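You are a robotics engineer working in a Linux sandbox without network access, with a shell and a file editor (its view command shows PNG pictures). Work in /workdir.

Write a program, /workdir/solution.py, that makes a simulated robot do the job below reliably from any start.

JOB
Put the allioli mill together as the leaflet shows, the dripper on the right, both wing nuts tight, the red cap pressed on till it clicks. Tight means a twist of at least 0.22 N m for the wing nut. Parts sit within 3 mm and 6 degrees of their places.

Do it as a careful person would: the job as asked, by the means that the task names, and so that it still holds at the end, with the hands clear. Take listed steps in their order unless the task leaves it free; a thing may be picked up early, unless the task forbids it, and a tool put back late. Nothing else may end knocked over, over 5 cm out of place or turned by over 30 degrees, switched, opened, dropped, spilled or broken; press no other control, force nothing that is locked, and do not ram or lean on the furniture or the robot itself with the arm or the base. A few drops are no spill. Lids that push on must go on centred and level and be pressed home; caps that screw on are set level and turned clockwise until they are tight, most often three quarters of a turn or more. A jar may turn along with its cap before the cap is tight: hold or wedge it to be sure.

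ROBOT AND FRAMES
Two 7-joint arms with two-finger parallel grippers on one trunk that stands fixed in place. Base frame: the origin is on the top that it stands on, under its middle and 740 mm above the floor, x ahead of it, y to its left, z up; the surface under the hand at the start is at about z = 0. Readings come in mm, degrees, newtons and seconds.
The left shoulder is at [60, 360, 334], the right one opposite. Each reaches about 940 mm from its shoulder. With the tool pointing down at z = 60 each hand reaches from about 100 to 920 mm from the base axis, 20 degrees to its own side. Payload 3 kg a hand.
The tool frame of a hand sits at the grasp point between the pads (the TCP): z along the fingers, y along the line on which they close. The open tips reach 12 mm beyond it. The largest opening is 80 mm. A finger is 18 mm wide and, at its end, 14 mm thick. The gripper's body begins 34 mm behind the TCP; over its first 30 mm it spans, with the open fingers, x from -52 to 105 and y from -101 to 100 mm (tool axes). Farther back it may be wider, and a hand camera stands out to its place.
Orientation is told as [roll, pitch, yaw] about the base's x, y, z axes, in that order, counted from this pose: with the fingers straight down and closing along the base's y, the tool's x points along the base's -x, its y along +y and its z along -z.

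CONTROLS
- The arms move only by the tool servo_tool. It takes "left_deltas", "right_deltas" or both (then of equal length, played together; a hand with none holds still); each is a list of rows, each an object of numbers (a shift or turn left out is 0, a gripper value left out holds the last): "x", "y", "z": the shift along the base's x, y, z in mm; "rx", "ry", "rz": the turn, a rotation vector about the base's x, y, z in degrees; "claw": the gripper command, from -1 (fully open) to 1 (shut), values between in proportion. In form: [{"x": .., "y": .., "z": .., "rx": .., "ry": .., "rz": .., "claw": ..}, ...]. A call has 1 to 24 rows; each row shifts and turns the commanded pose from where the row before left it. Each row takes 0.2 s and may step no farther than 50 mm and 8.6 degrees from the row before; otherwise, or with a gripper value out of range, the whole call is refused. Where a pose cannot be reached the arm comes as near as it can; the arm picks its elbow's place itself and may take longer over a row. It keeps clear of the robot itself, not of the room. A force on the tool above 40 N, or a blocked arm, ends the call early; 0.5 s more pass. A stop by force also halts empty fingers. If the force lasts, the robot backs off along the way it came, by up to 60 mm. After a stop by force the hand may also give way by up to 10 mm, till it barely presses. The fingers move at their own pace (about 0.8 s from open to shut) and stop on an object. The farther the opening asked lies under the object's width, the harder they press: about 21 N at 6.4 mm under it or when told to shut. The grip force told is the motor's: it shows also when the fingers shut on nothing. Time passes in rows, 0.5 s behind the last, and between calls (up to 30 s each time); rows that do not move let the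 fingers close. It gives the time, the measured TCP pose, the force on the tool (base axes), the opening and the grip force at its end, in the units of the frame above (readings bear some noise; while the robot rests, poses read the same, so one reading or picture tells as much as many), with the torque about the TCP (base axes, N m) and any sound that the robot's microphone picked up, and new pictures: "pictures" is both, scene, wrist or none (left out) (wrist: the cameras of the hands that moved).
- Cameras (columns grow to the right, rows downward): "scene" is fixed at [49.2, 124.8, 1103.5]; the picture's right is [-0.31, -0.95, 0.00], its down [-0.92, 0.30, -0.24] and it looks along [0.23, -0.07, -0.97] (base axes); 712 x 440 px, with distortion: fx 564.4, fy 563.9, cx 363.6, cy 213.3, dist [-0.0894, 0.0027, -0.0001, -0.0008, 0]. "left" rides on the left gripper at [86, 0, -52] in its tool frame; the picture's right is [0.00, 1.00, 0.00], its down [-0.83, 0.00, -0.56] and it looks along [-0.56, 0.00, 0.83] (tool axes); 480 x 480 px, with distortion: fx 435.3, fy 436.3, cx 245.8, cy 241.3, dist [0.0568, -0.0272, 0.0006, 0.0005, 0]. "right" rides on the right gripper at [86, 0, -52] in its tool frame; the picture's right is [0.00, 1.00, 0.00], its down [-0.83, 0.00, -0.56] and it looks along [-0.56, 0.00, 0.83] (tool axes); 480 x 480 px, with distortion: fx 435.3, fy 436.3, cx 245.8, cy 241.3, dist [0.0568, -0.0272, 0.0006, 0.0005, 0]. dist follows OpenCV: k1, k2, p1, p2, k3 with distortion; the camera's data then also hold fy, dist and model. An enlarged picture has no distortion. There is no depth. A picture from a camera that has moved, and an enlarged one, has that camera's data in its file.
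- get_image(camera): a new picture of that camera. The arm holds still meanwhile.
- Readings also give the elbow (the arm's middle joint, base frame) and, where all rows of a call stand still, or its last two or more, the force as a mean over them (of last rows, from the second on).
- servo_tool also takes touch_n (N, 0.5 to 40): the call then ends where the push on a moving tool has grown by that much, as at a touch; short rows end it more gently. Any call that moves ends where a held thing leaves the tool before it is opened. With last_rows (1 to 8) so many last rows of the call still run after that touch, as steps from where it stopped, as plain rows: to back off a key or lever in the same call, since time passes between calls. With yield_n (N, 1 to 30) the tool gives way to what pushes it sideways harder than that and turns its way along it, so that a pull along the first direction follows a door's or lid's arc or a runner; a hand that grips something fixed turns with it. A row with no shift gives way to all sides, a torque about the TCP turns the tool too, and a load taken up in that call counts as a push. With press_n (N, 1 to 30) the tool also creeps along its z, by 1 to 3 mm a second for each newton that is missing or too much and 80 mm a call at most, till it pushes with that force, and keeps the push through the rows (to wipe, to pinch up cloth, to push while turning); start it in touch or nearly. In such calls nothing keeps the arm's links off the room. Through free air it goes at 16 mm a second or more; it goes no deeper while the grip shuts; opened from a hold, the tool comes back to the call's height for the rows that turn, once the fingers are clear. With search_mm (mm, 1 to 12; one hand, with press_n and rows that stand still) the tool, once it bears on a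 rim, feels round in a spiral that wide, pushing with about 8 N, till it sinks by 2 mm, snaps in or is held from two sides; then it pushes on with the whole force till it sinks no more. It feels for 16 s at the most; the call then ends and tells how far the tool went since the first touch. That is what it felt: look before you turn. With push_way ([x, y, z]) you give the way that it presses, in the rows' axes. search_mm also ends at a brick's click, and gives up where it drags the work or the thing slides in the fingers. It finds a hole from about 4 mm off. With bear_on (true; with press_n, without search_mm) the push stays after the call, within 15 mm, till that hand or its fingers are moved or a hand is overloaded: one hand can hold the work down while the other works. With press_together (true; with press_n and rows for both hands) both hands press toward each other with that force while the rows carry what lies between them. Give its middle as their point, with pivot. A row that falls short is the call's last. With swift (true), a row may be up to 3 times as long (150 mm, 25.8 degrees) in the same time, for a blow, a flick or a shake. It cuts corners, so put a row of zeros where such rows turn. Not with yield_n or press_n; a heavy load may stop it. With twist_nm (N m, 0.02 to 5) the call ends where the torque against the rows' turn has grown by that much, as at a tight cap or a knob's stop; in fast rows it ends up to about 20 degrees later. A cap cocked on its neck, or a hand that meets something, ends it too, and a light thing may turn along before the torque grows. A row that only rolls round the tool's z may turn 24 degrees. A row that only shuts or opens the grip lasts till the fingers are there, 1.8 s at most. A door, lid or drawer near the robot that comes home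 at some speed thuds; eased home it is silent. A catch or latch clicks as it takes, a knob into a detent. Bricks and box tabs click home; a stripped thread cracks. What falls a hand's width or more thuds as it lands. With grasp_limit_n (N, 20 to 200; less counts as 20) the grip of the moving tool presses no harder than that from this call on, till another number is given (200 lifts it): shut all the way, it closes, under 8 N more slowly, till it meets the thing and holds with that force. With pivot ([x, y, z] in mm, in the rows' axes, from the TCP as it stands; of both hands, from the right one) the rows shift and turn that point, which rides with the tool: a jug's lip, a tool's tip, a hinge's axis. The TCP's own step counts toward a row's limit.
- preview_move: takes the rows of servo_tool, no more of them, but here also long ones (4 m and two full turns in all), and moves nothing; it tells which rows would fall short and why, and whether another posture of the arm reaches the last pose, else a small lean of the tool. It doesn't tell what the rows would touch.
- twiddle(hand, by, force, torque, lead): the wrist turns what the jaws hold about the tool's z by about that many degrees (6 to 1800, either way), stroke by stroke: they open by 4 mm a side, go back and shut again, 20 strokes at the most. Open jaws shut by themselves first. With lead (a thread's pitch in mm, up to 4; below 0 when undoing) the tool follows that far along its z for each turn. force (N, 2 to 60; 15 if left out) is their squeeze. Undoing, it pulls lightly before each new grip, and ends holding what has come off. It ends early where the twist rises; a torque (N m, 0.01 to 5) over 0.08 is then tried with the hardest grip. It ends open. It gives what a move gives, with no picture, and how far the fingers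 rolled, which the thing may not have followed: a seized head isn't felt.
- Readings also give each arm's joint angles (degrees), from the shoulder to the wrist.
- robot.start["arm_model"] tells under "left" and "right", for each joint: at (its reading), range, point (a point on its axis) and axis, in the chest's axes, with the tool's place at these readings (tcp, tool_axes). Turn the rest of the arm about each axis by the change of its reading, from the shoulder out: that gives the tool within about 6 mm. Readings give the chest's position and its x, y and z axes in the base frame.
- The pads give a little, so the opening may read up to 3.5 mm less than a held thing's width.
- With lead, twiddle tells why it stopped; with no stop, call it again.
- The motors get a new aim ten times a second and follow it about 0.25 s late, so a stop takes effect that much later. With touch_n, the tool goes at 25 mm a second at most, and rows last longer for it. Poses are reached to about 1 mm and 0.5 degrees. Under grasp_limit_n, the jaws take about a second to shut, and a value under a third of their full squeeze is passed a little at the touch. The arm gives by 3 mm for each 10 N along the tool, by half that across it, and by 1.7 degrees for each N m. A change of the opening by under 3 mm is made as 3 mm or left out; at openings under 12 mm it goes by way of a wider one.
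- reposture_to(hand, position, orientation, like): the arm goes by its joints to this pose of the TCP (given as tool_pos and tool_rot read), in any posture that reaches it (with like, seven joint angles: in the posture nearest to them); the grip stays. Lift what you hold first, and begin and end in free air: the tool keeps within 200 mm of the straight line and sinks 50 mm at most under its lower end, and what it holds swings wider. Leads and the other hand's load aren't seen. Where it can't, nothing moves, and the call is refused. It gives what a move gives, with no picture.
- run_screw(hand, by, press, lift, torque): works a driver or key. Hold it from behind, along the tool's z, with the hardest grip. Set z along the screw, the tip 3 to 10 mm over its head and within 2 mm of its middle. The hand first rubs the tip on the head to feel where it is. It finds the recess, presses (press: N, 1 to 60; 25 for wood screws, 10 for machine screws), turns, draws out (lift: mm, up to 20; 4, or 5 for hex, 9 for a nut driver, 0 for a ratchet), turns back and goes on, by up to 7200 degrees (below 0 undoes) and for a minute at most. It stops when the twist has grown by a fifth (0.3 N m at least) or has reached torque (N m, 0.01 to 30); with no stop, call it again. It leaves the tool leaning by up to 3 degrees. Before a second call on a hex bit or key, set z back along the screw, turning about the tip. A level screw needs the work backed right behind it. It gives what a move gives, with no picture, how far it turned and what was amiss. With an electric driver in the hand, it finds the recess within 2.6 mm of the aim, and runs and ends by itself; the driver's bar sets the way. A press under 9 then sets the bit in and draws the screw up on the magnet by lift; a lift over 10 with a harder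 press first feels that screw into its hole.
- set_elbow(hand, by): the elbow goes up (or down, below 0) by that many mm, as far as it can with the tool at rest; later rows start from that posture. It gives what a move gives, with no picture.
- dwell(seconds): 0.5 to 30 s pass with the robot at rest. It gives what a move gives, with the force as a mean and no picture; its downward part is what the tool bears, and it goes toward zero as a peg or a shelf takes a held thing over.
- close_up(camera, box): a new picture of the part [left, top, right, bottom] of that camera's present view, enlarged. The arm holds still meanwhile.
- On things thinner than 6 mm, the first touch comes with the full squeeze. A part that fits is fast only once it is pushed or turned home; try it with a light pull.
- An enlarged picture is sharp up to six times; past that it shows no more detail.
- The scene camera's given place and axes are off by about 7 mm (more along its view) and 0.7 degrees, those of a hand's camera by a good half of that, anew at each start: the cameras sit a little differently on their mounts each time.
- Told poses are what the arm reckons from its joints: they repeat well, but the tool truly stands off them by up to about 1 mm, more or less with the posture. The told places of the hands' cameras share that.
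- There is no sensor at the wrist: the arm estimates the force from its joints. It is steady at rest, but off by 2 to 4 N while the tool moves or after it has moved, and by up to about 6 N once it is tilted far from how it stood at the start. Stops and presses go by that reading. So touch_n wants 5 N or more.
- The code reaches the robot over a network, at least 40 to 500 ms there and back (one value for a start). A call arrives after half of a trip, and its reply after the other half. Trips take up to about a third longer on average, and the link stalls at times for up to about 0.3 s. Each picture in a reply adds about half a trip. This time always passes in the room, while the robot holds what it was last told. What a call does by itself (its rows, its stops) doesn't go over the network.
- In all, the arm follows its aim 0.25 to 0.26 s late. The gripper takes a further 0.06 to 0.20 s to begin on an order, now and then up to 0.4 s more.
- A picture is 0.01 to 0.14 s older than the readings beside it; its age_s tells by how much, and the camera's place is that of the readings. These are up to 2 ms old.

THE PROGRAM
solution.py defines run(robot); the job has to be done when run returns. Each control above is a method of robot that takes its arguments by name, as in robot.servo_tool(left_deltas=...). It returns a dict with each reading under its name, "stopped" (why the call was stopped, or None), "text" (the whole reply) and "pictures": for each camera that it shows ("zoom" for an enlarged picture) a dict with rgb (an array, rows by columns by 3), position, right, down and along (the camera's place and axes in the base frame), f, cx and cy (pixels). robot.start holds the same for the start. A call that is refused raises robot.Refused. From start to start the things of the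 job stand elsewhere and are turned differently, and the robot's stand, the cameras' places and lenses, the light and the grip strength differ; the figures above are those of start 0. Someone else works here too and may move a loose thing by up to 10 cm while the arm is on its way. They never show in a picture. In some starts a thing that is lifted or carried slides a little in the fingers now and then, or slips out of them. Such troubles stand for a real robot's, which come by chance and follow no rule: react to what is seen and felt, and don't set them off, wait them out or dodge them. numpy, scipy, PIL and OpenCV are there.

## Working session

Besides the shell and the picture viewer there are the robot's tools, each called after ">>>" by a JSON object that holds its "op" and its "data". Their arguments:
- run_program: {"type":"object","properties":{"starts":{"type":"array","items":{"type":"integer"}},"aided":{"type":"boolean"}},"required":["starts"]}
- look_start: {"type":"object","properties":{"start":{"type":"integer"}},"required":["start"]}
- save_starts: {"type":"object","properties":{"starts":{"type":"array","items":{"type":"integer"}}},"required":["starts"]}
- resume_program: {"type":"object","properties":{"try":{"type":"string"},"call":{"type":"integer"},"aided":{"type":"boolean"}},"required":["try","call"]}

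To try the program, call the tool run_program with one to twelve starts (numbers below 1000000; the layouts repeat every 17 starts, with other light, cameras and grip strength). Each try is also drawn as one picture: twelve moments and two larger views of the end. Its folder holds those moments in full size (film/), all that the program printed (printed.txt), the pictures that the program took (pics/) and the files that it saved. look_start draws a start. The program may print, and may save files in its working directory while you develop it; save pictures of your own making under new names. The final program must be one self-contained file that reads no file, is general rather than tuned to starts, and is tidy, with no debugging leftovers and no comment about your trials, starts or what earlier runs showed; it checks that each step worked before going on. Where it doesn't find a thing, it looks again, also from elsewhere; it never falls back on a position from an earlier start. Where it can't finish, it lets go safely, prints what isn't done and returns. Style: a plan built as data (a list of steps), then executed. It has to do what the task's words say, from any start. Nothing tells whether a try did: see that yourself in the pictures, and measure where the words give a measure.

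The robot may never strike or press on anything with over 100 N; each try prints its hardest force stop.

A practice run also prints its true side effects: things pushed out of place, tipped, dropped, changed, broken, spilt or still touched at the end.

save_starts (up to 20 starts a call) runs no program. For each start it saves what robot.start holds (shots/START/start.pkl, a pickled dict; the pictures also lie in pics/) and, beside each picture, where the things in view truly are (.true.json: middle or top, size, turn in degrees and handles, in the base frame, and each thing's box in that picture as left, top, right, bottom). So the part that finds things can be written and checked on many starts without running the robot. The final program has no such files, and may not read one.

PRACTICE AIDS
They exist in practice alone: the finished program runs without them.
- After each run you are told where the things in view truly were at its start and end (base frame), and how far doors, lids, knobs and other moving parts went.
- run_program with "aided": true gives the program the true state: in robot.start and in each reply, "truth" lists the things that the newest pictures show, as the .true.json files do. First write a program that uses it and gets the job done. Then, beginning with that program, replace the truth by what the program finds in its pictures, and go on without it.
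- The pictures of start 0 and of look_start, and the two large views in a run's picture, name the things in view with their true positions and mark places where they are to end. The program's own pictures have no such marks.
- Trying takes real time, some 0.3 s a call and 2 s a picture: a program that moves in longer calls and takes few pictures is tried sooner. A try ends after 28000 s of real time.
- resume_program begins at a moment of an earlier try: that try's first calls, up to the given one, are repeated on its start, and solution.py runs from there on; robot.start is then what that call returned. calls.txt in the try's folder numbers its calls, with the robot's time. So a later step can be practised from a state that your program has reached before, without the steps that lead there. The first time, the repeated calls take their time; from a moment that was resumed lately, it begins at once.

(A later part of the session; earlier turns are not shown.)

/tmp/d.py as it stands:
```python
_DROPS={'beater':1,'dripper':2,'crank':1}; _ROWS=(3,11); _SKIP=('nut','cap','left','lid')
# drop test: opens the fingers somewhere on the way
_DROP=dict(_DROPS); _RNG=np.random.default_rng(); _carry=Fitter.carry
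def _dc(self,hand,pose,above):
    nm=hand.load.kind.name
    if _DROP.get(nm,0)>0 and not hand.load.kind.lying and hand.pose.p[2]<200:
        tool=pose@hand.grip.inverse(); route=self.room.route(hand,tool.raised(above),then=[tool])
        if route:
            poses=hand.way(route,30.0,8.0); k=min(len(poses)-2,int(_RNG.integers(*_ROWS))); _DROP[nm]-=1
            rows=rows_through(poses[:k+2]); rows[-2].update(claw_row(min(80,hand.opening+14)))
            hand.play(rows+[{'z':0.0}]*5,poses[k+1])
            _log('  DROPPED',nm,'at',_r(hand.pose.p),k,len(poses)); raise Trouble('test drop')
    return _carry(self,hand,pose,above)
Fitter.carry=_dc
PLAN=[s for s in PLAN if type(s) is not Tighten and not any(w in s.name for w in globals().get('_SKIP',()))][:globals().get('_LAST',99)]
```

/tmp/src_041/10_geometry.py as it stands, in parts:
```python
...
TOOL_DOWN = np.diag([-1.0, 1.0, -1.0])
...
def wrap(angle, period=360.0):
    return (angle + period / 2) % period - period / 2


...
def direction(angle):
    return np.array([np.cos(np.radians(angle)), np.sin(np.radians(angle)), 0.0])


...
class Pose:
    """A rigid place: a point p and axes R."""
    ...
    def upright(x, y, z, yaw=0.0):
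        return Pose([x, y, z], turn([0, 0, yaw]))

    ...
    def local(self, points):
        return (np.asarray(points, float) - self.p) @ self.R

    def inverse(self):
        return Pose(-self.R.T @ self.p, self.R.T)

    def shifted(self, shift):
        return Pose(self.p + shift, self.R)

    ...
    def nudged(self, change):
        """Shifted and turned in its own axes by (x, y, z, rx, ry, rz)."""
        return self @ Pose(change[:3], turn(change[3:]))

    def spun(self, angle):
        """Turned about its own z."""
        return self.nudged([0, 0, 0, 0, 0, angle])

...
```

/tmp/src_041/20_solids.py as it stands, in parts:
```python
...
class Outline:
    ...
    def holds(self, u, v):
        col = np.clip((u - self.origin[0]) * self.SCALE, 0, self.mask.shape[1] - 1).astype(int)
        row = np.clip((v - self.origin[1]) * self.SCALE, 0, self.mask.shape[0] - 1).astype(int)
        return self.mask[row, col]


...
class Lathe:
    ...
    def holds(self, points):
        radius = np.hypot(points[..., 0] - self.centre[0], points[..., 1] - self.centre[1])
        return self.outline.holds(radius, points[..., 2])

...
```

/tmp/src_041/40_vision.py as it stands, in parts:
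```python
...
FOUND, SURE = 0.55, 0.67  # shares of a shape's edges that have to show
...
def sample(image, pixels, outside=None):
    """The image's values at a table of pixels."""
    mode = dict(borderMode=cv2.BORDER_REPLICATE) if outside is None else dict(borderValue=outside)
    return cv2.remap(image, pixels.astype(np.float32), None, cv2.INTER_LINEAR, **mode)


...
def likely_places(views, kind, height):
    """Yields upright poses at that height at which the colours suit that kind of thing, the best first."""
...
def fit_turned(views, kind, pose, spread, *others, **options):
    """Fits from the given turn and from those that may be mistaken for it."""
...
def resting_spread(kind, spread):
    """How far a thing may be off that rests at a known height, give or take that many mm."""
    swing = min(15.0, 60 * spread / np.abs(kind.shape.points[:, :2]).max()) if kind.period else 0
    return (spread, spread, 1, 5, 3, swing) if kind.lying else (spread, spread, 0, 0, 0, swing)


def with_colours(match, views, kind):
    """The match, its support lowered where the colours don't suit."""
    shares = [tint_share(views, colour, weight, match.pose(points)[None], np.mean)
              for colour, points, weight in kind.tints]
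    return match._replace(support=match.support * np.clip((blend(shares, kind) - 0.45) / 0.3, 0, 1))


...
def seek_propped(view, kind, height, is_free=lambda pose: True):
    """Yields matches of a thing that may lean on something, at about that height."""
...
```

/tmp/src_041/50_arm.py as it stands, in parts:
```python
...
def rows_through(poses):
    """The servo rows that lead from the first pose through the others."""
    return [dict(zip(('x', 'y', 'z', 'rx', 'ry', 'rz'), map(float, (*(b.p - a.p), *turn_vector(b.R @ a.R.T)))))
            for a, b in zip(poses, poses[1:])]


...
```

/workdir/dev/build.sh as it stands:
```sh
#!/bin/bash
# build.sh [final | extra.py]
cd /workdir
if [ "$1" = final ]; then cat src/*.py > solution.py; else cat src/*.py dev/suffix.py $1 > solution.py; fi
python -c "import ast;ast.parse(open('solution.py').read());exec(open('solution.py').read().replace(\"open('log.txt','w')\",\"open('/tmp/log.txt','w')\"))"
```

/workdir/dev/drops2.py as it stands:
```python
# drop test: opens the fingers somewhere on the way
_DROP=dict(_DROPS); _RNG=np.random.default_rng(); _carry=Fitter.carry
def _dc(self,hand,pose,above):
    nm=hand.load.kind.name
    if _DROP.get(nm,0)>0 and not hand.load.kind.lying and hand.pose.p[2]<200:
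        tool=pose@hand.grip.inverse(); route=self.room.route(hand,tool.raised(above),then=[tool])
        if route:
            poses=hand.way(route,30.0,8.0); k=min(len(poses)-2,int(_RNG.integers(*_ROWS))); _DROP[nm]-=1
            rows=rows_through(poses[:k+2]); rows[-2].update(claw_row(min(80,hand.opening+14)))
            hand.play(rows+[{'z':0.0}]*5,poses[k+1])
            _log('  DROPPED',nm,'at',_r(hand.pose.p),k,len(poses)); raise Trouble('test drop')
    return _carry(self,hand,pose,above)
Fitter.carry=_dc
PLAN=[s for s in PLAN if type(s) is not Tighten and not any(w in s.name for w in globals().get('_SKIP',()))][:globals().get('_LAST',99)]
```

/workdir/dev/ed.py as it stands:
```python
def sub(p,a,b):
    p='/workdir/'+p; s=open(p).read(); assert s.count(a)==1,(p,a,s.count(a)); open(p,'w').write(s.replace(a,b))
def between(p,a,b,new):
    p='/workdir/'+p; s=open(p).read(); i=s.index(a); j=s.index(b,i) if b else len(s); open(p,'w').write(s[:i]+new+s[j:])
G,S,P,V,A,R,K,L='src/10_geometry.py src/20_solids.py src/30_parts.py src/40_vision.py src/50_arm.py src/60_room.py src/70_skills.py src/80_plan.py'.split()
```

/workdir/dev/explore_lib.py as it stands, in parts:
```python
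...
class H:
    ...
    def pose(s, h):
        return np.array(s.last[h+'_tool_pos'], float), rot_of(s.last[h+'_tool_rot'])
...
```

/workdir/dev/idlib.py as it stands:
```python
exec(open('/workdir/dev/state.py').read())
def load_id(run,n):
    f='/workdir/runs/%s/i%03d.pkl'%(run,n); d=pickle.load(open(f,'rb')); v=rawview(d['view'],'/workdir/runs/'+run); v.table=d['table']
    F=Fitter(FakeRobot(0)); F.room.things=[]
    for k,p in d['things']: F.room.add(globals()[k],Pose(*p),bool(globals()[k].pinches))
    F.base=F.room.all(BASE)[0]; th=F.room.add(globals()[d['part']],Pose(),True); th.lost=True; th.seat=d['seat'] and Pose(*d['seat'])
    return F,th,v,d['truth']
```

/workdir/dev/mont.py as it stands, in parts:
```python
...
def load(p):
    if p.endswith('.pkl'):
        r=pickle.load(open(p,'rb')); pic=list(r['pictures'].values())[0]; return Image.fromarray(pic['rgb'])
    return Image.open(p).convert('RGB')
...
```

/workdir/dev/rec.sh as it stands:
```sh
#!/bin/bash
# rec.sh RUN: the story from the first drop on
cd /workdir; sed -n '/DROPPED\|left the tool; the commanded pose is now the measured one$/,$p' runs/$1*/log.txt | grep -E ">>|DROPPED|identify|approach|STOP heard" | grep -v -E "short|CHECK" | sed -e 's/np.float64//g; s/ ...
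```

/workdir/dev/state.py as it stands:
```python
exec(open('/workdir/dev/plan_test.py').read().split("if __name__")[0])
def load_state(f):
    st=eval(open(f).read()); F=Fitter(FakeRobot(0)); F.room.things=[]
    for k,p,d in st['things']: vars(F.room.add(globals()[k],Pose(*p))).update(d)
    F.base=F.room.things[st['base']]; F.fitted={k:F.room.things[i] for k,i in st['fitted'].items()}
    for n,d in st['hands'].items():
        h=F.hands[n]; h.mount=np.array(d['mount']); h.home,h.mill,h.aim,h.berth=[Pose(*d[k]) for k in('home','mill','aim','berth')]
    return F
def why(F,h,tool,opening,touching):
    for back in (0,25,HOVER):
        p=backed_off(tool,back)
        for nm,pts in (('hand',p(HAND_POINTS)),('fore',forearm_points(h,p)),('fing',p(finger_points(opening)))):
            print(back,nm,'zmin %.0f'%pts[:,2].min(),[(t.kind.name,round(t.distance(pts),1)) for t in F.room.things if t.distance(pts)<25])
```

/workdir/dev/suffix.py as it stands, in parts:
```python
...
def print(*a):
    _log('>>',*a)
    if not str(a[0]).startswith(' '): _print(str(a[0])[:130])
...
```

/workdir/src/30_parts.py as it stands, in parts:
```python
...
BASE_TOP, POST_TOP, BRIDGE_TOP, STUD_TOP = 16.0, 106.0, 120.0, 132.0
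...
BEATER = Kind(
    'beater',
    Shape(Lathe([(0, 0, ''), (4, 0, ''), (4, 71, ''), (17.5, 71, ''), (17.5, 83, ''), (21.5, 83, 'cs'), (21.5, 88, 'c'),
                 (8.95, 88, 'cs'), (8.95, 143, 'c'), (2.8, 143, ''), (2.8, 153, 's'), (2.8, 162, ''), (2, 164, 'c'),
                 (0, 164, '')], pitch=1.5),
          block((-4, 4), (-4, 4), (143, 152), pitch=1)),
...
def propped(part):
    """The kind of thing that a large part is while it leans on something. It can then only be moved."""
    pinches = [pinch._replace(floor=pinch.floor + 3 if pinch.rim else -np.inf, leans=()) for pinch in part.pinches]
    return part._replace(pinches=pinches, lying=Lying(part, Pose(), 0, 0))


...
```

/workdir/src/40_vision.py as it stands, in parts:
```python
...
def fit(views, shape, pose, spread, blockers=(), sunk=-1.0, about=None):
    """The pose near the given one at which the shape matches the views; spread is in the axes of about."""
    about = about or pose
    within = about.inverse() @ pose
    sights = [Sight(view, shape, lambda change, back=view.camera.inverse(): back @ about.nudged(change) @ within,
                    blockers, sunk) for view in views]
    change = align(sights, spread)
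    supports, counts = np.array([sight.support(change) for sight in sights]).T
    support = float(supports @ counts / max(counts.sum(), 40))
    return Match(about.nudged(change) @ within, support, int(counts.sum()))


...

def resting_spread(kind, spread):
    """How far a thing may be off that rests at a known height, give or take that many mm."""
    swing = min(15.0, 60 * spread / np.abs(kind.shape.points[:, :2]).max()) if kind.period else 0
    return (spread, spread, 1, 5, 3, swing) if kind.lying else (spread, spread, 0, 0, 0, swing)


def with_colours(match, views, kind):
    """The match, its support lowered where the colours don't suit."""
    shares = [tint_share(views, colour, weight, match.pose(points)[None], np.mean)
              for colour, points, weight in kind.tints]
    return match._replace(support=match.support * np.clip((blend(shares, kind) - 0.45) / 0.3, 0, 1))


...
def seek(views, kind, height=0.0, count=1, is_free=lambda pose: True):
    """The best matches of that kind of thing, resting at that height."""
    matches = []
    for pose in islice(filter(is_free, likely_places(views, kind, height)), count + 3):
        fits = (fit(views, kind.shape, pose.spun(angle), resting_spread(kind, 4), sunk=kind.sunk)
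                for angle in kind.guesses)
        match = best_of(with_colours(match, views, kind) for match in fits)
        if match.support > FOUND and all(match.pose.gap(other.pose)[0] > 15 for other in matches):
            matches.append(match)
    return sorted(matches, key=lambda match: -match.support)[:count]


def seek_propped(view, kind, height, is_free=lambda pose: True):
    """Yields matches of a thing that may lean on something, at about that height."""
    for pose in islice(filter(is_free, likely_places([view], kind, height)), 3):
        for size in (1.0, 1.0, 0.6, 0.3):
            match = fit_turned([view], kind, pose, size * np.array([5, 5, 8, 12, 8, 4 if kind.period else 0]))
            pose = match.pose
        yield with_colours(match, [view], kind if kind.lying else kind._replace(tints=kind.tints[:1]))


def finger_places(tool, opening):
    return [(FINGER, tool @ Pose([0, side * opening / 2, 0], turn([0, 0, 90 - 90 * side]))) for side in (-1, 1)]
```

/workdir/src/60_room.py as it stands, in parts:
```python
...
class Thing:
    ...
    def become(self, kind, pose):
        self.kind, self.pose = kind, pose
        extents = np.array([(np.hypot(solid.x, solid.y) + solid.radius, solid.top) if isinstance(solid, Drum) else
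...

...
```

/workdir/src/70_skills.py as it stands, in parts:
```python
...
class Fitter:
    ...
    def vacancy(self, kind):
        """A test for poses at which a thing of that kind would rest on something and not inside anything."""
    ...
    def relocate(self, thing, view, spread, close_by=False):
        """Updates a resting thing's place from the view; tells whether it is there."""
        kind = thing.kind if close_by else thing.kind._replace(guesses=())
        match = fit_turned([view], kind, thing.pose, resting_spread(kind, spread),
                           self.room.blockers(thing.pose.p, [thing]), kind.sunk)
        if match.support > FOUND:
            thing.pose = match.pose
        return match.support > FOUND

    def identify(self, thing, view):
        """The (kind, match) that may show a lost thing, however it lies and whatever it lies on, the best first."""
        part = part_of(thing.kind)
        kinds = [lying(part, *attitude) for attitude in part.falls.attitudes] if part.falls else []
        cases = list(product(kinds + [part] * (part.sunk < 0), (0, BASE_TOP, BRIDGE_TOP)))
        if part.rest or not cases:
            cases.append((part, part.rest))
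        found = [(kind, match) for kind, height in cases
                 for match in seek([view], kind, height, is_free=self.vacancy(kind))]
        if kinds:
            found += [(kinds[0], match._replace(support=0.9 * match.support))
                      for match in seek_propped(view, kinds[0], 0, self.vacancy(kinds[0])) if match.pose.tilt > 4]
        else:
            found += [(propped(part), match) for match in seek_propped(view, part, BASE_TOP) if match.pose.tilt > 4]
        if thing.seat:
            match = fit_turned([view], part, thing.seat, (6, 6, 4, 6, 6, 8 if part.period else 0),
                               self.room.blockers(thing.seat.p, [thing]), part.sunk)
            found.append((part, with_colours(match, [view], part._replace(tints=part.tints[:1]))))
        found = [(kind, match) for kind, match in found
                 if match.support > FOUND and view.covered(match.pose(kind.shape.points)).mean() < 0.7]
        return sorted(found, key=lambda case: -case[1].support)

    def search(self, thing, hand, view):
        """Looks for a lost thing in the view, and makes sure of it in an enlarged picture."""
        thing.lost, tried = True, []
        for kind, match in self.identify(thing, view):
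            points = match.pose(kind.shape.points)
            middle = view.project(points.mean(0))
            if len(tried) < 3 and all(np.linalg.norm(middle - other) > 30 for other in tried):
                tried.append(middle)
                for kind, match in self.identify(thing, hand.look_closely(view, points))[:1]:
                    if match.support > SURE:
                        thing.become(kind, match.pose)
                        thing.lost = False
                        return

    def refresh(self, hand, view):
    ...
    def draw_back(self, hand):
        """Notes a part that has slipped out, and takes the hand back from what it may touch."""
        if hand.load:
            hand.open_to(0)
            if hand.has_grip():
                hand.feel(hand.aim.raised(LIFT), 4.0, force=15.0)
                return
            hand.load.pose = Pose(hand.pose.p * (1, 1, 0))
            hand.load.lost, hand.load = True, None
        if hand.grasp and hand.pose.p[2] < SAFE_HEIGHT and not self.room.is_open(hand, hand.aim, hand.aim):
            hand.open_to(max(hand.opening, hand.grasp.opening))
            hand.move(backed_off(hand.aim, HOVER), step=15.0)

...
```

```bash
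cd /workdir; cat > /tmp/t2.py <<'E'
exec(open('/workdir/dev/lib.py').read())
for f in sorted(glob.glob('/workdir/shots/*/start.pkl'))[:6]:
    s=pickle.load(open(f,'rb'))
    for h in ('left','right'):
        tool=Pose(s[h+'_tool_pos'],Rotation.from_euler('xyz',s[h+'_tool_rot'],degrees=True).as_matrix()@TOOL_DOWN); p=s['pictures'][h]
        print(np.round(tool.local(p['position']),2),np.round(np.array(p['along'])@tool.R,4),end=' | ')
    print()
run='/workdir/runs/041_start222'; seen={}
for f in sorted(glob.glob(run+'/f*.pkl')):
    d=pickle.load(open(f,'rb'))
    for v in d['views']: seen[v[0]]=(np.round(Pose(v[3],v[4]).local(v[1]['position']),1),np.round(np.array(v[1]['along'])@v[4],3),np.round(np.array(v[1]['right'])@v[4],3))
for k in list(seen)[:22]: print(k,*seen[k])
E
python /tmp/t2.py; ls runs/041_start222/pics | head -5; cat runs/041_start222/pics/$(ls runs/041_start222/pics | grep json | head -1)
```

```text
[ 85.49   0.1  -51.65] [-5.616e-01  1.000e-04  8.274e-01] | [ 8.54e+01  5.00e-02 -5.22e+01] [-5.611e-01 -5.000e-04  8.277e-01] | 
[ 85.7  -0.7 -51.7] [-5.639e-01 -7.000e-04  8.259e-01] | [ 85.8  -1.  -52.2] [-5.635e-01  4.000e-04  8.261e-01] | 
[ 86.    1.  -51.8] [-5.621e-01  6.000e-04  8.271e-01] | [ 85.9   1.4 -52.4] [-0.5612 -0.0011  0.8277] | 
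[ 85.41   0.4  -51.65] [-5.627e-01 -1.000e-04  8.268e-01] | [ 85.6   0.5 -52.2] [-5.630e-01  3.000e-04  8.265e-01] | 
[ 86.7   -0.75 -51.7 ] [-0.5628 -0.0025  0.8266] | [ 86.7  -1.  -52.2] [-0.5632 -0.0014  0.8263] | 
[ 85.2    0.15 -51.8 ] [-0.5629 -0.0015  0.8265] | [ 8.51e+01 -5.00e-02 -5.23e+01] [-0.5631 -0.0015  0.8264] | 
p016.png [ 85.7   1.3 -52.2] [-0.562 -0.001  0.827] [0.    1.    0.002]
p017.png [ 87.3   0.3 -51.3] [-0.564  0.001  0.826] [ 0.001  1.    -0.   ]
p018.png [ 87.3   0.5 -51.2] [-0.564 -0.     0.826] [0. 1. 0.]
p019.png [ 87.7   0.3 -50.9] [-0.564 -0.001  0.826] [-0.     1.     0.001]
p020.png [ 87.8   0.3 -51. ] [-0.564 -0.001  0.826] [0.    1.    0.001]
p021.png [ 87.3   0.8 -51.5] [-0.562 -0.     0.827] [0.002 1.    0.002]
p022.png [ 85.5   1.2 -52.2] [-0.562 -0.001  0.827] [0.001 1.    0.002]
p023.png [ 86.8   1.2 -52. ] [-0.563  0.001  0.827] [ 0.001  1.    -0.   ]
p024.png [ 86.8   1.1 -51.7] [-0.563 -0.001  0.826] [0.    1.    0.001]
p025.png [ 87.8   0.7 -51.7] [-0.562 -0.001  0.827] [0.    1.    0.001]
p026.png [ 87.8   0.7 -51.7] [-0.562 -0.001  0.827] [0.001 1.    0.001]
p027.png [ 87.6   0.7 -51.6] [-0.563 -0.001  0.827] [0.001 1.    0.001]
p028.png [ 85.9   1.3 -52.1] [-0.563 -0.001  0.827] [0.001 1.    0.002]
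p029.png [ 87.    1.4 -51.9] [-0.563  0.001  0.826] [ 0.001  1.    -0.   ]
p030.png [ 86.7   1.  -51.4] [-0.563  0.001  0.827] [ 0.001  1.    -0.   ]
p031.png [ 87.9   0.6 -51.8] [-0.562  0.001  0.827] [ 0.  1. -0.]
p032.png [ 88.1   0.6 -51.9] [-0.562  0.001  0.827] [ 0.001  1.    -0.   ]
p033.png [ 87.6   0.5 -51.5] [-0.562  0.     0.827] [0.001 1.    0.001]
p034.png [ 86.1   1.3 -52.7] [-0.562 -0.002  0.827] [0.    1.    0.002]
p035.png [ 87.9   0.6 -51.1] [-0.563 -0.     0.826] [0.001 1.    0.001]
p036.png [ 87.8   0.7 -51.8] [-0.563 -0.     0.826] [0.001 1.    0.001]
p037.png [ 86.1   1.3 -52.4] [-0.562 -0.002  0.827] [0.    1.    0.002]
000_left.json
000_left.png
000_right.json
000_right.png
000_scene.json
{"position": [448.8, 68.1, 405.4], "right": [-0.0009, 1.0, -0.0019], "down": [0.8262, 0.0019, 0.5633], "along": [0.5633, -0.001, -0.8262], "f": 435.3, "cx": 245.8, "cy": 241.3, "fy": 436.3, "dist": [0.0568, -0.0272, 0.0006, 0.0005, 0], "model": "radial", "age_s": 0.114}
```

```bash
cd /workdir && python - <<'E'
exec(open('/workdir/dev/ed.py').read())
sub(K,'''                    if match.support > SURE:
                        thing.become(kind, match.pose)
''','''                    if match.support > SURE:
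                        # The beater's square looks the same every quarter turn: the nearest to its last turn holds.
                        quarters = round(wrap(thing.pose.yaw - match.pose.yaw) / 90) if kind is BEATER else 0
                        thing.become(kind, match.pose.spun(90 * quarters))
''')
sub(K,'''            hand.load.pose = Pose(hand.pose.p * (1, 1, 0))
''','''            hand.load.pose = Pose.upright(*hand.pose.p[:2], 0, (hand.pose @ hand.grip).yaw)
''')
sub('dev/drops2.py',"rows=rows_through(poses[:k+2]);","d=direction(_RNG.random()*360)*_RNG.uniform(5,22)*(poses[k].p[2]>poses[0].p[2]+60); poses[k],poses[k+1]=poses[k].shifted(d/2),poses[k+1].shifted(d); rows=rows_through(poses[:k+2]);")
E
echo "_DROPS={'mortar':1,'splash ring':2,'bridge':2}; _ROWS=(4,16); _LAST=3" > /tmp/d.py; cat dev/drops2.py >> /tmp/d.py; dev/build.sh /tmp/d.py
```

```text
(no output)
```

>>> {"op": "run_program", "data": {"starts": [224,227,229,230,231,232], "aided": true}}

```text
start 224: the program ran to its end; ended at 268 s after 183 calls; force stops 0; side effects: none; picture: runs/043_start224/film.png
truly, at the start (base frame, mm): small yellow mortar middle [227.0, 226.0, 31.0], turned -80.0 degrees; splash ring middle [223.0, 378.0, 13.0], turned -79.0 degrees; mill bridge middle [438.0, 266.0, 21.0], turned -87.0 degrees; amber oil dripper middle [474.0, -254.0, 47.0], turned -101.0 degrees; dripper lid middle [308.0, -289.0, 12.0], turned -97.0 degrees; beater middle [459.0, -338.0, 97.0], turned -101.0 degrees; green crank middle [359.0, -401.0, 20.0], turned -93.0 degrees; wing nut middle [210.0, -148.0, 11.0], turned -139.0 degrees; wing nut middle [451.0, -100.0, 11.0], turned -48.0 degrees; red hub cap middle [292.0, -187.0, 9.0], turned -71.0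 degrees; allioli mill leaflet middle [602.0, 84.0, 133.0], turned -89.0 degrees; beater holder middle [466.0, -298.0, 49.0], turned -101.0 degrees; bridge rest middle [438.0, 266.0, 7.0], turned -87.0 degrees
truly, at the end (base frame, mm): small yellow mortar middle [300.0, 0.0, 49.0], turned -67.0 degrees; splash ring middle [301.0, 0.0, 86.0], turned -142.0 degrees; mill bridge middle [301.0, 0.0, 113.0], turned -90.0 degrees; amber oil dripper middle [474.0, -254.0, 47.0], turned -101.0 degrees; dripper lid middle [308.0, -289.0, 12.0], turned -97.0 degrees; beater middle [459.0, -338.0, 97.0], turned -101.0 degrees; green crank middle [359.0, -401.0, 20.0], turned -93.0 degrees; wing nut middle [210.0, -148.0, 11.0], turned -139.0 degrees; wing nut middle [451.0, -100.0, 11.0], turned -48.0 degrees
mortar: test drop
splash ring: test drop
splash ring: test drop
The mill is put together.

start 227: the program ran to its end; ended at 385 s after 264 calls; force stops 0; side effects: none; picture: runs/043_start227/film.png
truly, at the start (base frame, mm): small yellow mortar middle [298.0, 211.0, 31.0], turned -81.0 degrees; splash ring middle [326.0, 369.0, 13.0], turned -85.0 degrees; mill bridge middle [464.0, 301.0, 21.0], turned -81.0 degrees; amber oil dripper middle [421.0, -166.0, 47.0], turned -98.0 degrees; dripper lid middle [328.0, -272.0, 12.0], turned -105.0 degrees; beater middle [409.0, -250.0, 97.0], turned -98.0 degrees; green crank middle [323.0, -365.0, 20.0], turned -96.0 degrees; wing nut middle [188.0, -139.0, 11.0], turned -131.0 degrees; wing nut middle [298.0, -178.0, 11.0], turned -91.0 degrees; red hub cap middle [138.0, -268.0, 9.0], turned -93.0 degrees; allioli mill leaflet middle [593.0, -43.0, 133.0], turned -86.0 degrees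; beater holder middle [415.0, -211.0, 49.0], turned -98.0 degrees; bridge rest middle [464.0, 301.0, 7.0], turned -81.0 degrees
truly, at the end (base frame, mm): small yellow mortar middle [300.0, 0.0, 49.0], turned -80.0 degrees; splash ring middle [299.0, -1.0, 86.0], turned -106.0 degrees; mill bridge middle [300.0, 0.0, 113.0], turned -90.0 degrees; amber oil dripper middle [421.0, -166.0, 47.0], turned -98.0 degrees; dripper lid middle [328.0, -272.0, 12.0], turned -105.0 degrees; beater middle [409.0, -250.0, 97.0], turned -98.0 degrees; green crank middle [323.0, -365.0, 20.0], turned -96.0 degrees; wing nut middle [188.0, -139.0, 11.0], turned -131.0 degrees; wing nut middle [298.0, -178.0, 11.0], turned -91.0 degrees; red hub cap middle [138.0, -268.0, 9.0], turned -93.0 degrees
mortar: test drop
splash ring: test drop
splash ring: test drop
bridge: test drop
bridge: test drop
The mill is put together.

start 229: the program ran to its end; ended at 363 s after 237 calls; force stops 0; side effects: am mortar was dropped, not set down; am bridge was dropped, not set down; picture: runs/043_start229/film.png
truly, at the start (base frame, mm): small yellow mortar middle [320.0, 205.0, 31.0], turned -103.0 degrees; splash ring middle [245.0, 347.0, 13.0], turned -91.0 degrees; mill bridge middle [435.0, 234.0, 21.0], turned -91.0 degrees; amber oil dripper middle [417.0, -240.0, 47.0], turned -95.0 degrees; dripper lid middle [331.0, -176.0, 12.0], turned -108.0 degrees; beater middle [410.0, -325.0, 97.0], turned -95.0 degrees; green crank middle [280.0, -377.0, 20.0], turned -99.0 degrees; wing nut middle [255.0, -190.0, 11.0], turned -77.0 degrees; wing nut middle [421.0, -157.0, 11.0], turned -54.0 degrees; red hub cap middle [284.0, -267.0, 9.0], turned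 -109.0 degrees; allioli mill leaflet middle [612.0, 41.0, 133.0], turned -94.0 degrees; bridge rest middle [435.0, 234.0, 7.0], turned -91.0 degrees; beater holder middle [413.0, -285.0, 49.0], turned -95.0 degrees
truly, at the end (base frame, mm): small yellow mortar middle [300.0, 0.0, 49.0], turned -166.0 degrees; splash ring middle [300.0, -1.0, 86.0], turned 68.0 degrees; mill bridge middle [301.0, 0.0, 113.0], turned -90.0 degrees; amber oil dripper middle [417.0, -240.0, 47.0], turned -95.0 degrees; dripper lid middle [331.0, -176.0, 12.0], turned -108.0 degrees; beater middle [410.0, -325.0, 97.0], turned -95.0 degrees; green crank middle [280.0, -377.0, 20.0], turned -99.0 degrees; wing nut middle [255.0, -190.0, 11.0], turned -77.0 degrees; wing nut middle [421.0, -157.0, 11.0], turned -54.0 degrees; red hub cap middle [284.0, -267.0, 9.0], turned -109.0 degrees
mortar: the mortar is not where it was
mortar: test drop
splash ring: test drop
splash ring: test drop
bridge: test drop
bridge: test drop
The mill is put together.

start 230: the program ran to its end; ended at 568 s after 421 calls; force stops 0; side effects: none; picture: runs/043_start230/film.png
truly, at the start (base frame, mm): small yellow mortar middle [312.0, 212.0, 31.0], turned -85.0 degrees; splash ring middle [354.0, 362.0, 13.0], turned -112.0 degrees; mill bridge middle [515.0, 275.0, 21.0], turned -57.0 degrees; amber oil dripper middle [402.0, -227.0, 47.0], turned -88.0 degrees; dripper lid middle [314.0, -263.0, 12.0], turned -92.0 degrees; beater middle [405.0, -311.0, 97.0], turned -88.0 degrees; green crank middle [315.0, -346.0, 20.0], turned -138.0 degrees; wing nut middle [189.0, -125.0, 11.0], turned -78.0 degrees; wing nut middle [237.0, -180.0, 11.0], turned -76.0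 degrees; red hub cap middle [242.0, -340.0, 9.0], turned -80.0 degrees; allioli mill leaflet middle [585.0, -91.0, 133.0], turned -82.0 degrees; beater holder middle [404.0, -271.0, 49.0], turned -88.0 degrees; bridge rest middle [515.0, 275.0, 7.0], turned -57.0 degrees
truly, at the end (base frame, mm): small yellow mortar middle [300.0, 0.0, 49.0], turned -102.0 degrees; splash ring middle [292.0, 104.0, 31.0], turned -112.0 degrees; mill bridge middle [515.0, 275.0, 21.0], turned -57.0 degrees; amber oil dripper middle [402.0, -227.0, 47.0], turned -88.0 degrees; dripper lid middle [314.0, -263.0, 12.0], turned -92.0 degrees; beater middle [405.0, -311.0, 97.0], turned -88.0 degrees; green crank middle [315.0, -346.0, 20.0], turned -138.0 degrees; wing nut middle [189.0, -125.0, 11.0], turned -78.0 degrees; wing nut middle [237.0, -180.0, 11.0], turned -76.0 degrees; red hub cap middle [242.0, -340.0, 9.0], turned -80.0 degrees; beater holder middle [404.0, -271.0, 49.0], turned -88.0 degrees; allioli mill leaflet middle [585.0, -91.0, 133.0], turned -82.0 degrees
mortar: test drop
splash ring: test drop
splash ring: test drop
splash ring: the splash ring was not found
splash ring: the splash ring was not found
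splash ring: the splash ring was not found
splash ring: the splash ring was not found
          ~~~~~~~~~~~~~~~~~~~~^^^^^^^^
  File "scipy/spatial/transform/_rotation.pyx", line 1143, in scipy.spatial.transform._rotation.Rotation.from_matrix
ValueError: Non-positive determinant (left-handed or null coordinate frame) in rotation matrix 0: [[1.26049588e-24 5.22915897e-25 0.00000000e+00]
 [5.22915897e-25 2.16931320e-25 0.00000000e+00]
 [0.00000000e+00 0.00000000e+00 1.00000000e+00]].

start 231: the program ran to its end; ended at 1483 s after 699 calls; force stops 0; side effects: none; picture: runs/043_start231/film.png
truly, at the start (base frame, mm): small yellow mortar middle [241.0, 202.0, 31.0], turned -93.0 degrees; splash ring middle [381.0, 306.0, 13.0], turned -86.0 degrees; mill bridge middle [502.0, 280.0, 21.0], turned -81.0 degrees; amber oil dripper middle [411.0, -278.0, 47.0], turned -95.0 degrees; dripper lid middle [211.0, -174.0, 12.0], turned -89.0 degrees; beater middle [403.0, -363.0, 97.0], turned -95.0 degrees; green crank middle [195.0, -255.0, 20.0], turned -125.0 degrees; wing nut middle [139.0, -119.0, 11.0], turned -116.0 degrees; wing nut middle [287.0, -205.0, 11.0], turned -95.0 degrees; red hub cap middle [339.0, -193.0, 9.0], turned -127.0 degrees; allioli mill leaflet middle [590.0, -54.0, 133.0], turned -88.0 degrees; bridge rest middle [502.0, 280.0, 7.0], turned -81.0 degrees; beater holder middle [407.0, -323.0, 49.0], turned -95.0 degrees
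truly, at the end (base frame, mm): small yellow mortar middle [300.0, 0.0, 49.0], turned -121.0 degrees; splash ring middle [300.0, -1.0, 86.0], turned -95.0 degrees; mill bridge middle [384.0, 87.0, 19.0], turned -76.0 degrees; amber oil dripper middle [411.0, -278.0, 47.0], turned -95.0 degrees; dripper lid middle [211.0, -174.0, 12.0], turned -89.0 degrees; beater middle [403.0, -363.0, 97.0], turned -95.0 degrees; green crank middle [195.0, -255.0, 20.0], turned -125.0 degrees; wing nut middle [139.0, -119.0, 11.0], turned -116.0 degrees; wing nut middle [287.0, -205.0, 11.0], turned -95.0 degrees; red hub cap middle [339.0, -193.0, 9.0], turned -127.0 degrees
mortar: test drop
mortar: the mortar is not where it was
mortar: the mortar is not where it was
mortar: the mortar is not where it was
mortar: the mortar is not where it was
mortar: the mortar is not where it was
splash ring: test drop
splash ring: test drop
bridge: test drop
bridge: the bridge is not between the fingers
bridge: the bridge is not where it was
bridge: the bridge was not found
bridge: the bridge was not found
bridge: the bridge was not found
bridge: the bridge is not where it was
bridge: the bridge is not where it was
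bridge: the bridge was not found
bridge: the bridge is not where it was
gave up at the step "bridge"
Not done: bridge

start 232: the program ran to its end; ended at 318 s after 222 calls; force stops 0; side effects: none; picture: runs/043_start232/film.png
truly, at the start (base frame, mm): small yellow mortar middle [298.0, 315.0, 31.0], turned -102.0 degrees; splash ring middle [211.0, 457.0, 13.0], turned -76.0 degrees; mill bridge middle [423.0, 352.0, 21.0], turned -84.0 degrees; amber oil dripper middle [411.0, -117.0, 47.0], turned -61.0 degrees; dripper lid middle [324.0, -187.0, 12.0], turned -104.0 degrees; beater middle [453.0, -192.0, 97.0], turned -61.0 degrees; green crank middle [185.0, -200.0, 20.0], turned -98.0 degrees; wing nut middle [140.0, 35.0, 11.0], turned -122.0 degrees; wing nut middle [254.0, -82.0, 11.0], turned -70.0 degrees; red hub cap middle [265.0, -167.0, 9.0], turned -121.0 degrees; allioli mill leaflet middle [599.0, 171.0, 133.0], turned -84.0 degrees; bridge rest middle [423.0, 352.0, 7.0], turned -84.0 degrees; beater holder middle [433.0, -157.0, 49.0], turned -61.0 degrees
truly, at the end (base frame, mm): small yellow mortar middle [300.0, 99.0, 49.0], turned -67.0 degrees; splash ring middle [300.0, 98.0, 86.0], turned 173.0 degrees; mill bridge middle [300.0, 101.0, 113.0], turned -90.0 degrees; amber oil dripper middle [411.0, -117.0, 47.0], turned -61.0 degrees; dripper lid middle [324.0, -187.0, 12.0], turned -104.0 degrees; beater middle [453.0, -192.0, 97.0], turned -61.0 degrees; green crank middle [185.0, -200.0, 20.0], turned -98.0 degrees; wing nut middle [140.0, 35.0, 11.0], turned -122.0 degrees; wing nut middle [254.0, -82.0, 11.0], turned -70.0 degrees; red hub cap middle [265.0, -167.0, 9.0], turned -121.0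 degrees
mortar: test drop
splash ring: test drop
splash ring: test drop
bridge: test drop
The mill is put together.
```

```bash
cd /workdir && python - <<'E'
exec(open('/workdir/dev/ed.py').read())
sub(V,'''    about = about or pose
    within = about.inverse() @ pose
''','''    about, within = (about, about.inverse() @ pose) if about else (pose, Pose())
''')
E
W=175 dev/rec.sh 043_start231 44; grep -E "identify|DROPPED" runs/043_start230/log.txt | sed 's/np.float64//g' | cut -c1-150 | sed -n '8,14p'
```

```text
[ 49 98] DROPPED mortar at [355.7,9.2,198.7] 15 21
[ 49 98] >> mortar: test drop
[ 54 107] identify i012 mortar [] 2s true [([286.0,26.0,56.0],25.0,-91.0,0)]
[ 58 113] identify i016 mortar [] 1s true [([286.0,26.0,56.0],25.0,-91.0,0)]
[ 64 126] identify i021 mortar (None,[287.3,24.3,24.4],-90,0,0.83) 1s true [([286.0,26.0,56.0],25.0,-91.0,0)]
[ 65 126] identify i022 mortar [] 1s true [([286.0,26.0,56.0],25.0,-91.0,0)]
[ 71 139] identify i027 mortar (None,[287.9,25.9,26.4],-90,1,0.96) 2s true [([286.0,26.0,56.0],25.0,-91.0,0)]
[ 72 139] identify i028 mortar (None,[289.0,23.7,24.2],-90,3,0.72) 2s true [([286.0,26.0,56.0],25.0,-91.0,0)]
[ 75 150] approach ('mortar','left',None,p0,285,6,[0.0,0.0],y-75,l0,26.5,'room 25.0 strain 0.00') 2.4s
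[ 76 150] identify i030 mortar [] 2s true [([286.0,26.0,56.0],25.0,-91.0,0)]
[ 76 150] >> mortar: the mortar is not where it was
[ 80 158] identify i034 mortar [] 1s true [([286.0,26.0,56.0],25.0,-91.0,0)]
[ 84 165] identify i039 mortar (None,[288.0,26.0,26.0],-90,1,0.94) 2s true [([286.0,26.0,56.0],25.0,-91.0,0)]
[ 85 165] identify i040 mortar (None,[288.8,24.0,24.0],-90,2,0.67) 1s true [([286.0,26.0,56.0],25.0,-91.0,0)]
[ 88 175] approach ('mortar','left',None,p0,270,6,[0.0,0.0],y-90,l0,26.5,'room 23.8 strain 0.00') 2.7s
[ 89 175] identify i042 mortar [] 2s true [([286.0,26.0,56.0],25.0,-91.0,0)]
[ 89 175] >> mortar: the mortar is not where it was
[ 93 184] identify i046 mortar [] 1s true [([286.0,26.0,56.0],25.0,-91.0,0)]
[ 97 190] identify i051 mortar (None,[291.3,17.9,27.0],-90,9,0.74) 2s true [([286.0,26.0,56.0],25.0,-91.0,0)]
[ 98 190] identify i052 mortar (None,[289.0,23.9,23.7],-90,2,0.71) 3s true [([286.0,26.0,56.0],25.0,-91.0,0)]
[101 202] approach ('mortar','left',None,p0,255,6,[0.0,0.0],y-105,l0,26.5,'room 25.0 strain 0.00') 3.4s
[102 202] identify i054 mortar [] 3s true [([286.0,26.0,56.0],25.0,-91.0,0)]
[102 202] >> mortar: the mortar is not where it was
[106 211] identify i058 mortar [] 1s true [([286.0,26.0,56.0],25.0,-91.0,0)]
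[110 218] identify i063 mortar (None,[288.2,26.0,26.1],-90,2,0.89) 2s true [([286.0,26.0,56.0],25.0,-91.0,0)]
[111 218] identify i064 mortar (None,[288.9,24.1,23.9],-90,2,0.73) 1s true [([286.0,26.0,56.0],25.0,-91.0,0)]
[114 229] approach ('mortar','left',None,p0,240,6,[0.0,0.0],y-120,l0,26.5,'room 22.6 strain 0.00') 3.7s
[115 229] identify i066 mortar (None,[286.3,21.1,20.2],-90,2,0.55) 2s true [([286.0,26.0,56.0],25.0,-91.0,0)]
[116 229] identify i067 mortar [] 2s true [([286.0,26.0,56.0],25.0,-91.0,0)]
[116 229] >> mortar: the mortar is not where it was
[120 242] identify i071 mortar [] 1s true [([286.0,26.0,56.0],25.0,-91.0,0)]
[124 248] identify i076 mortar (None,[288.2,25.7,25.7],-90,1,0.88) 2s true [([286.0,26.0,56.0],25.0,-91.0,0)]
[125 248] identify i077 mortar (None,[288.8,24.0,24.0],-90,2,0.74) 1s true [([286.0,26.0,56.0],25.0,-91.0,0)]
[128 259] approach ('mortar','left',None,p0,300,6,[0.0,0.0],y-60,l0,26.5,'room 13.8 strain 0.00') 3.1s
[129 259] identify i079 mortar [] 2s true [([286.0,26.0,56.0],25.0,-91.0,0)]
[129 259] >> mortar: the mortar is not where it was
[133 267] identify i083 mortar [] 1s true [([286.0,26.0,56.0],25.0,-91.0,0)]
[137 273] identify i088 mortar (None,[288.1,25.5,26.9],-90,1,0.98) 1s true [([286.0,26.0,56.0],25.0,-91.0,0)]
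[138 273] identify i089 mortar (None,[288.5,24.1,24.0],-90,2,0.73) 2s true [([286.0,26.0,56.0],25.0,-91.0,0)]
[141 283] approach ('mortar','left',None,p0,300,6,[0.0,0.0],y-60,l15,26.5,'room 18.4 strain 0.00') 2.7s
[161 313] >> splash ring
[168 327] approach ('splash ring','left',None,p0,315,4,[0.0,0.0],y-45,l0,24.2,'room 25.0 strain 0.00') 2.5s
[176 342] DROPPED splash ring at [345.5,64.8,175.2] 15 21
[176 342] >> splash ring: test drop
[118   169]   identify i034 splash ring [] 2s true [([292.0, 104.0, 31.0], 18.0, -112.0, 0)]
[122   174]   identify i037 splash ring (None, [291.8, 102.7, 16.0], 0, 0, 0.58) 1s true [([292.0, 104.0, 31.0], 18.0, -112.0, 0)]
[123   174]   identify i038 splash ring (None, [292.2, 103.2, 16.0], 0, 0, 0.61) 1s true [([292.0, 104.0, 31.0], 18.0, -112.0, 0)]
[127   180]   identify i041 splash ring (None, [291.6, 102.7, 16.0], 0, 0, 0.63) 2s true [([292.0, 104.0, 31.0], 18.0, -112.0, 0)]
[128   180]   identify i042 splash ring (None, [291.7, 103.0, 16.0], 0, 0, 0.65) 3s true [([292.0, 104.0, 31.0], 18.0, -112.0, 0)]
[134   192]   identify i046 splash ring [] 2s true [([292.0, 104.0, 31.0], 18.0, -112.0, 0)]
[138   197]   identify i051 splash ring [] 1s true [([292.0, 104.0, 31.0], 18.0, -112.0, 0)]
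```

```bash
cd /workdir && sed -n '/DROPPED bridge/,$p' runs/043_start231/log.txt | grep -E ">>|DROPPED|identify|approach|BRIDGE|TRUTH" | sed -e 's/np.float64//g; s/, /,/g; s/  */ /g' | cut -c1-150 | head -34
```

```text
[263 502] DROPPED bridge at [337.8,82.4,180.7] 14 20
[263 502] >> bridge: test drop
[264 503] TRUTH [('bridge',[389.0,89.0,18.0],-75.0,25)]
[268 510] identify i136 bridge ((0,0),[388.1,91.4,15.6],-75,4,0.71) 3s true [([389.0,89.0,18.0],0.0,-75.0,25)]
[269 510] identify i137 bridge (None,[389.3,91.1,14.0],-75,0,0.55) 2s true [([389.0,89.0,18.0],0.0,-75.0,25)]
[270 510] identify i138 bridge (None,[389.4,90.8,14.0],-75,0,0.56) 2s true [([389.0,89.0,18.0],0.0,-75.0,25)]
[275 525] identify i143 bridge ((0,0),[387.0,87.6,11.9],-75,25,0.99) 2s true [([389.0,89.0,18.0],0.0,-75.0,25)]
[276 525] identify i144 bridge ((0,0),[392.5,88.5,12.4],-76,12,0.6) 3s true [([389.0,89.0,18.0],0.0,-75.0,25)]
[280 537] identify i148 bridge ((0,0),[387.3,87.7,11.2],-75,25,0.97) 3s true [([389.0,89.0,18.0],0.0,-75.0,25)]
[281 537] identify i149 bridge ((0,0),[389.4,88.5,14.8],-75,5,0.65) 3s true [([389.0,89.0,18.0],0.0,-75.0,25)]
[287 555] identify i155 bridge ((0,0),[387.2,86.7,12.2],-75,25,1.0) 3s true [([389.0,89.0,18.0],0.0,-75.0,25)]
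[288 555] identify i156 bridge ((0,0),[387.5,87.1,12.0],-75,25,1.0) 3s true [([389.0,89.0,18.0],0.0,-75.0,25)]
[293 572] approach ('bridge','left',(0,0),'pinch',6,0,52,[-76.0,0.0],'yaw',-75,'lean',0,'open',70,'room 15.2 strain 0.00') 3.6s
[294 572] fit f157 BRIDGE p [386.5,86.8,10.5] yaw -75.2 tilt 25.5 d [-0.0,-0.3,-1.8] [-0.1,-0.1,-0.1] sup 0.96 n 294
[297 578] fit f159 BRIDGE p [386.4,86.6,9.5] yaw -75.1 tilt 25.1 d [0.1,0.3,-1.0] [0.4,0.6,0.3] sup 0.83 n 74
[301 584] >> bridge: the bridge is not between the fingers
[303 588] TRUTH [('bridge',[384.0,87.0,19.0],-76.0,29)]
[307 594] identify i161 bridge ((0,0),[384.2,87.9,12.3],-76,4,0.71) 3s true [([384.0,87.0,19.0],0.0,-76.0,29)]
[308 594] identify i162 bridge ((0,0),[385.0,86.3,9.0],-76,4,0.62) 2s true [([384.0,87.0,19.0],0.0,-76.0,29)]
[312 606] identify i166 bridge ((0,0),[384.3,86.5,14.7],104,6,0.72) 3s true [([384.0,87.0,19.0],0.0,-76.0,29)]
[313 606] identify i167 bridge ((0,0),[384.4,87.0,11.9],-76,6,0.67) 3s true [([384.0,87.0,19.0],0.0,-76.0,29)]
[317 617] identify i172 bridge ((0,0),[389.0,87.9,6.1],104,11,0.58) 2s true [([384.0,87.0,19.0],0.0,-76.0,29)]
[318 617] identify i173 bridge [] 2s true [([384.0,87.0,19.0],0.0,-76.0,29)]
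[324 634] identify i178 bridge (None,[385.2,85.5,14.0],-76,0,0.68) 3s true [([384.0,87.0,19.0],0.0,-76.0,29)]
[325 634] identify i179 bridge [] 3s true [([384.0,87.0,19.0],0.0,-76.0,29)]
[331 651] identify i180 bridge ((0,0),[384.4,87.8,19.3],-76,12,0.75) 3s true [([384.0,87.0,19.0],0.0,-76.0,29)]
[332 651] identify i181 bridge ((0,0),[384.9,87.3,19.0],-76,11,0.65) 2s true [([384.0,87.0,19.0],0.0,-76.0,29)]
[338 668] identify i187 bridge (None,[385.2,85.9,14.0],-76,0,0.58) 3s true [([384.0,87.0,19.0],0.0,-76.0,29)]
[339 668] identify i188 bridge [] 3s true [([384.0,87.0,19.0],0.0,-76.0,29)]
[345 684] identify i189 bridge ((0,0),[388.6,85.3,-1.6],-77,11,0.69) 3s true [([384.0,87.0,19.0],0.0,-76.0,29)]
[346 684] identify i190 bridge ((0,0),[388.8,85.1,1.8],103,14,0.56) 2s true [([384.0,87.0,19.0],0.0,-76.0,29)]
[347 684] identify i191 bridge ((0,0),[388.4,86.3,3.8],-77,11,0.56) 2s true [([384.0,87.0,19.0],0.0,-76.0,29)]
[353 703] identify i198 bridge [] 2s true [([384.0,87.0,19.0],0.0,-76.0,29)]
[357 710] identify i205 bridge [] 2s true [([384.0,87.0,19.0],0.0,-76.0,29)]
```

```bash
cd /workdir && grep -E "^\[(29[5-9]|30[0-1]) " runs/043_start231/log.txt | grep servo | cut -c1-130; python - <<'E'
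exec(open('/workdir/dev/ed.py').read())
between(V,'def resting_spread','def with_colours','''def resting_spread(kind, pose, spread):
    """How far a resting thing may be off, give or take that many mm. Only one that stands level has a known height."""
    swing = min(15.0, 60 * spread / np.abs(kind.shape.points[:, :2]).max()) if kind.period else 0
    return (spread, spread, 1, 5, 3, swing) if kind.lying or pose.tilt > 0.01 else (spread, spread, 0, 0, 0, swing)


''')
sub(V,"resting_spread(kind, 4)","resting_spread(kind, pose, 4)")
sub(K,"resting_spread(kind, spread)","resting_spread(kind, thing.pose, spread)")
between(V,'def seek_propped','def finger_places','''def seek_propped(view, kind, height, is_free=lambda pose: True):
    """Yields matches of a thing that may lean on something, at about that height.
    With so much left open a match comes easily, so it counts for a little less."""
    leans = [(0, 0)] if kind.lying else [(0, 0), (25, 0), (-25, 0), (0, 20), (0, -20)]
    for pose, lean in product(islice(filter(is_free, likely_places([view], kind, height)), 3), leans):
        pose = pose.nudged([0, 0, 0, *lean, 0])
        for size in (1.0, 1.0, 0.6, 0.3):
            match = fit_turned([view], kind, pose, size * np.array([5, 5, 8, 12, 8, 4 if kind.period else 0]))
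            pose = match.pose
        match = with_colours(match, [view], kind if kind.lying else kind._replace(tints=kind.tints[:1]))
        yield match._replace(support=0.9 * match.support)


''')
between(K,"        if kinds:\n","        if thing.seat:","""        if kinds:
            found += [(kinds[0], match) for match in seek_propped(view, kinds[0], 0, self.vacancy(kinds[0]))
                      if match.pose.tilt > 4]
        else:
            found += [(propped(part), match) for match in seek_propped(view, part, BASE_TOP)]
""")
sub(P,"""    pinches = [pinch._replace(floor=pinch.floor + 3 if pinch.rim else -np.inf, leans=()) for pinch in part.pinches]
""","""    pinches = [pinch._replace(floor=pinch.floor + 3 if pinch.rim else -np.inf, width=pinch.width + 6, give=16,
                              margin=pinch.margin - 2, leans=()) for pinch in part.pinches]
""")
E
cat > /tmp/t.py <<'E'
exec(open('/workdir/dev/idlib.py').read())
from multiprocessing import Pool
cv2.setNumThreads(1)
def one(f):
    run=f.split('/')[-2]; n=int(f.split('/')[-1][1:4])
    F,th,v,tr=load_id(run,n); t=time.time()
    r=F.identify(th,v)
    if not r: return run[1:3]+run[-3:],n,th.kind.name[-4:],'-'
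    k,m=r[0]; c=m.pose([0,0,{'mortar':31,'splash ring':13,'bridge':7}[k.name]])
    err=min(np.linalg.norm(c-np.array(t[0])) for t in tr)
    return run[1:3]+run[-3:],n,th.kind.name[-4:],'P' if k.lying else 'N','t%d/%d'%(round(m.pose.tilt),tr[0][3]),'e%d'%err,'%.2f'%m.support,'%ds'%(time.time()-t)
fs=sorted(glob.glob('/workdir/runs/043*/i*.pkl'))
fs=[f for f in fs if (lambda d: d["view"][1]["f"]>436 and d["truth"])(pickle.load(open(f,"rb")))]
print(len(fs))
import random; random.seed(0); fs=sorted(random.sample(fs,min(70,len(fs))))
with Pool() as p: print(' | '.join(' '.join(map(str,r)) for r in p.map(one,fs,1)))
E
OMP_NUM_THREADS=1 OPENBLAS_NUM_THREADS=1 timeout 560 python /tmp/t.py
```

```text
[295   575]     servo l 5 {'touch_n': 8.0} [370.4, 160.7, 55.9] [-0.2, 0.1, -75.2] F [1.0, -1.7, 2.9] Mz 0.14 op 70.4   
[296   578]     servo l 8 {'touch_n': 8.0} [370.4, 160.8, 16.2] [-0.2, 0.1, -75.2] F [1.0, 0.6, 0.7] Mz 0.04 op 70.4   
[298   580]     servo l 1  [370.4, 160.8, 16.3] [-0.2, 0.1, -75.2] F [1.2, 0.6, 0.7] Mz 0.04 op 70.4   
[299   581]     servo l 1  [369.2, 160.6, 16.4] [0.3, -0.1, -75.2] F [1.8, 0.3, 0.2] Mz 0.01 op 70.4   
[300   582]     servo l 1  [369.3, 160.7, 16.4] [0.3, -0.1, -75.2] F [1.9, 0.3, 0.2] Mz 0.0 op 70.4   
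[301   584]     servo l 1  [370.4, 160.8, 16.8] [0.4, -0.2, -75.1] F [2.5, 0.7, 1.8] Mz 0.04 op 30.9   
124multiprocessing.pool.RemoteTraceback: 
"""
Traceback (most recent call last):
  File "/tmp/t.py", line 9, in one
    k,m=r[0]; c=m.pose([0,0,{'mortar':31,'splash ring':13,'bridge':7}[k.name]])
                            ~~~~~~~~~~~~~~~~~~~~~~~~~~~~~~~~~~~~~~~~~^^^^^^^^
KeyError: 'wing nut'
"""

The above exception was the direct cause of the following exception:

Traceback (most recent call last):
  File "/tmp/t.py", line 16, in <module>
    with Pool() as p: print(' | '.join(' '.join(map(str,r)) for r in p.map(one,fs,1)))
                                                                     ~~~~~^^^^^^^^^^
KeyError: 'wing nut'
```

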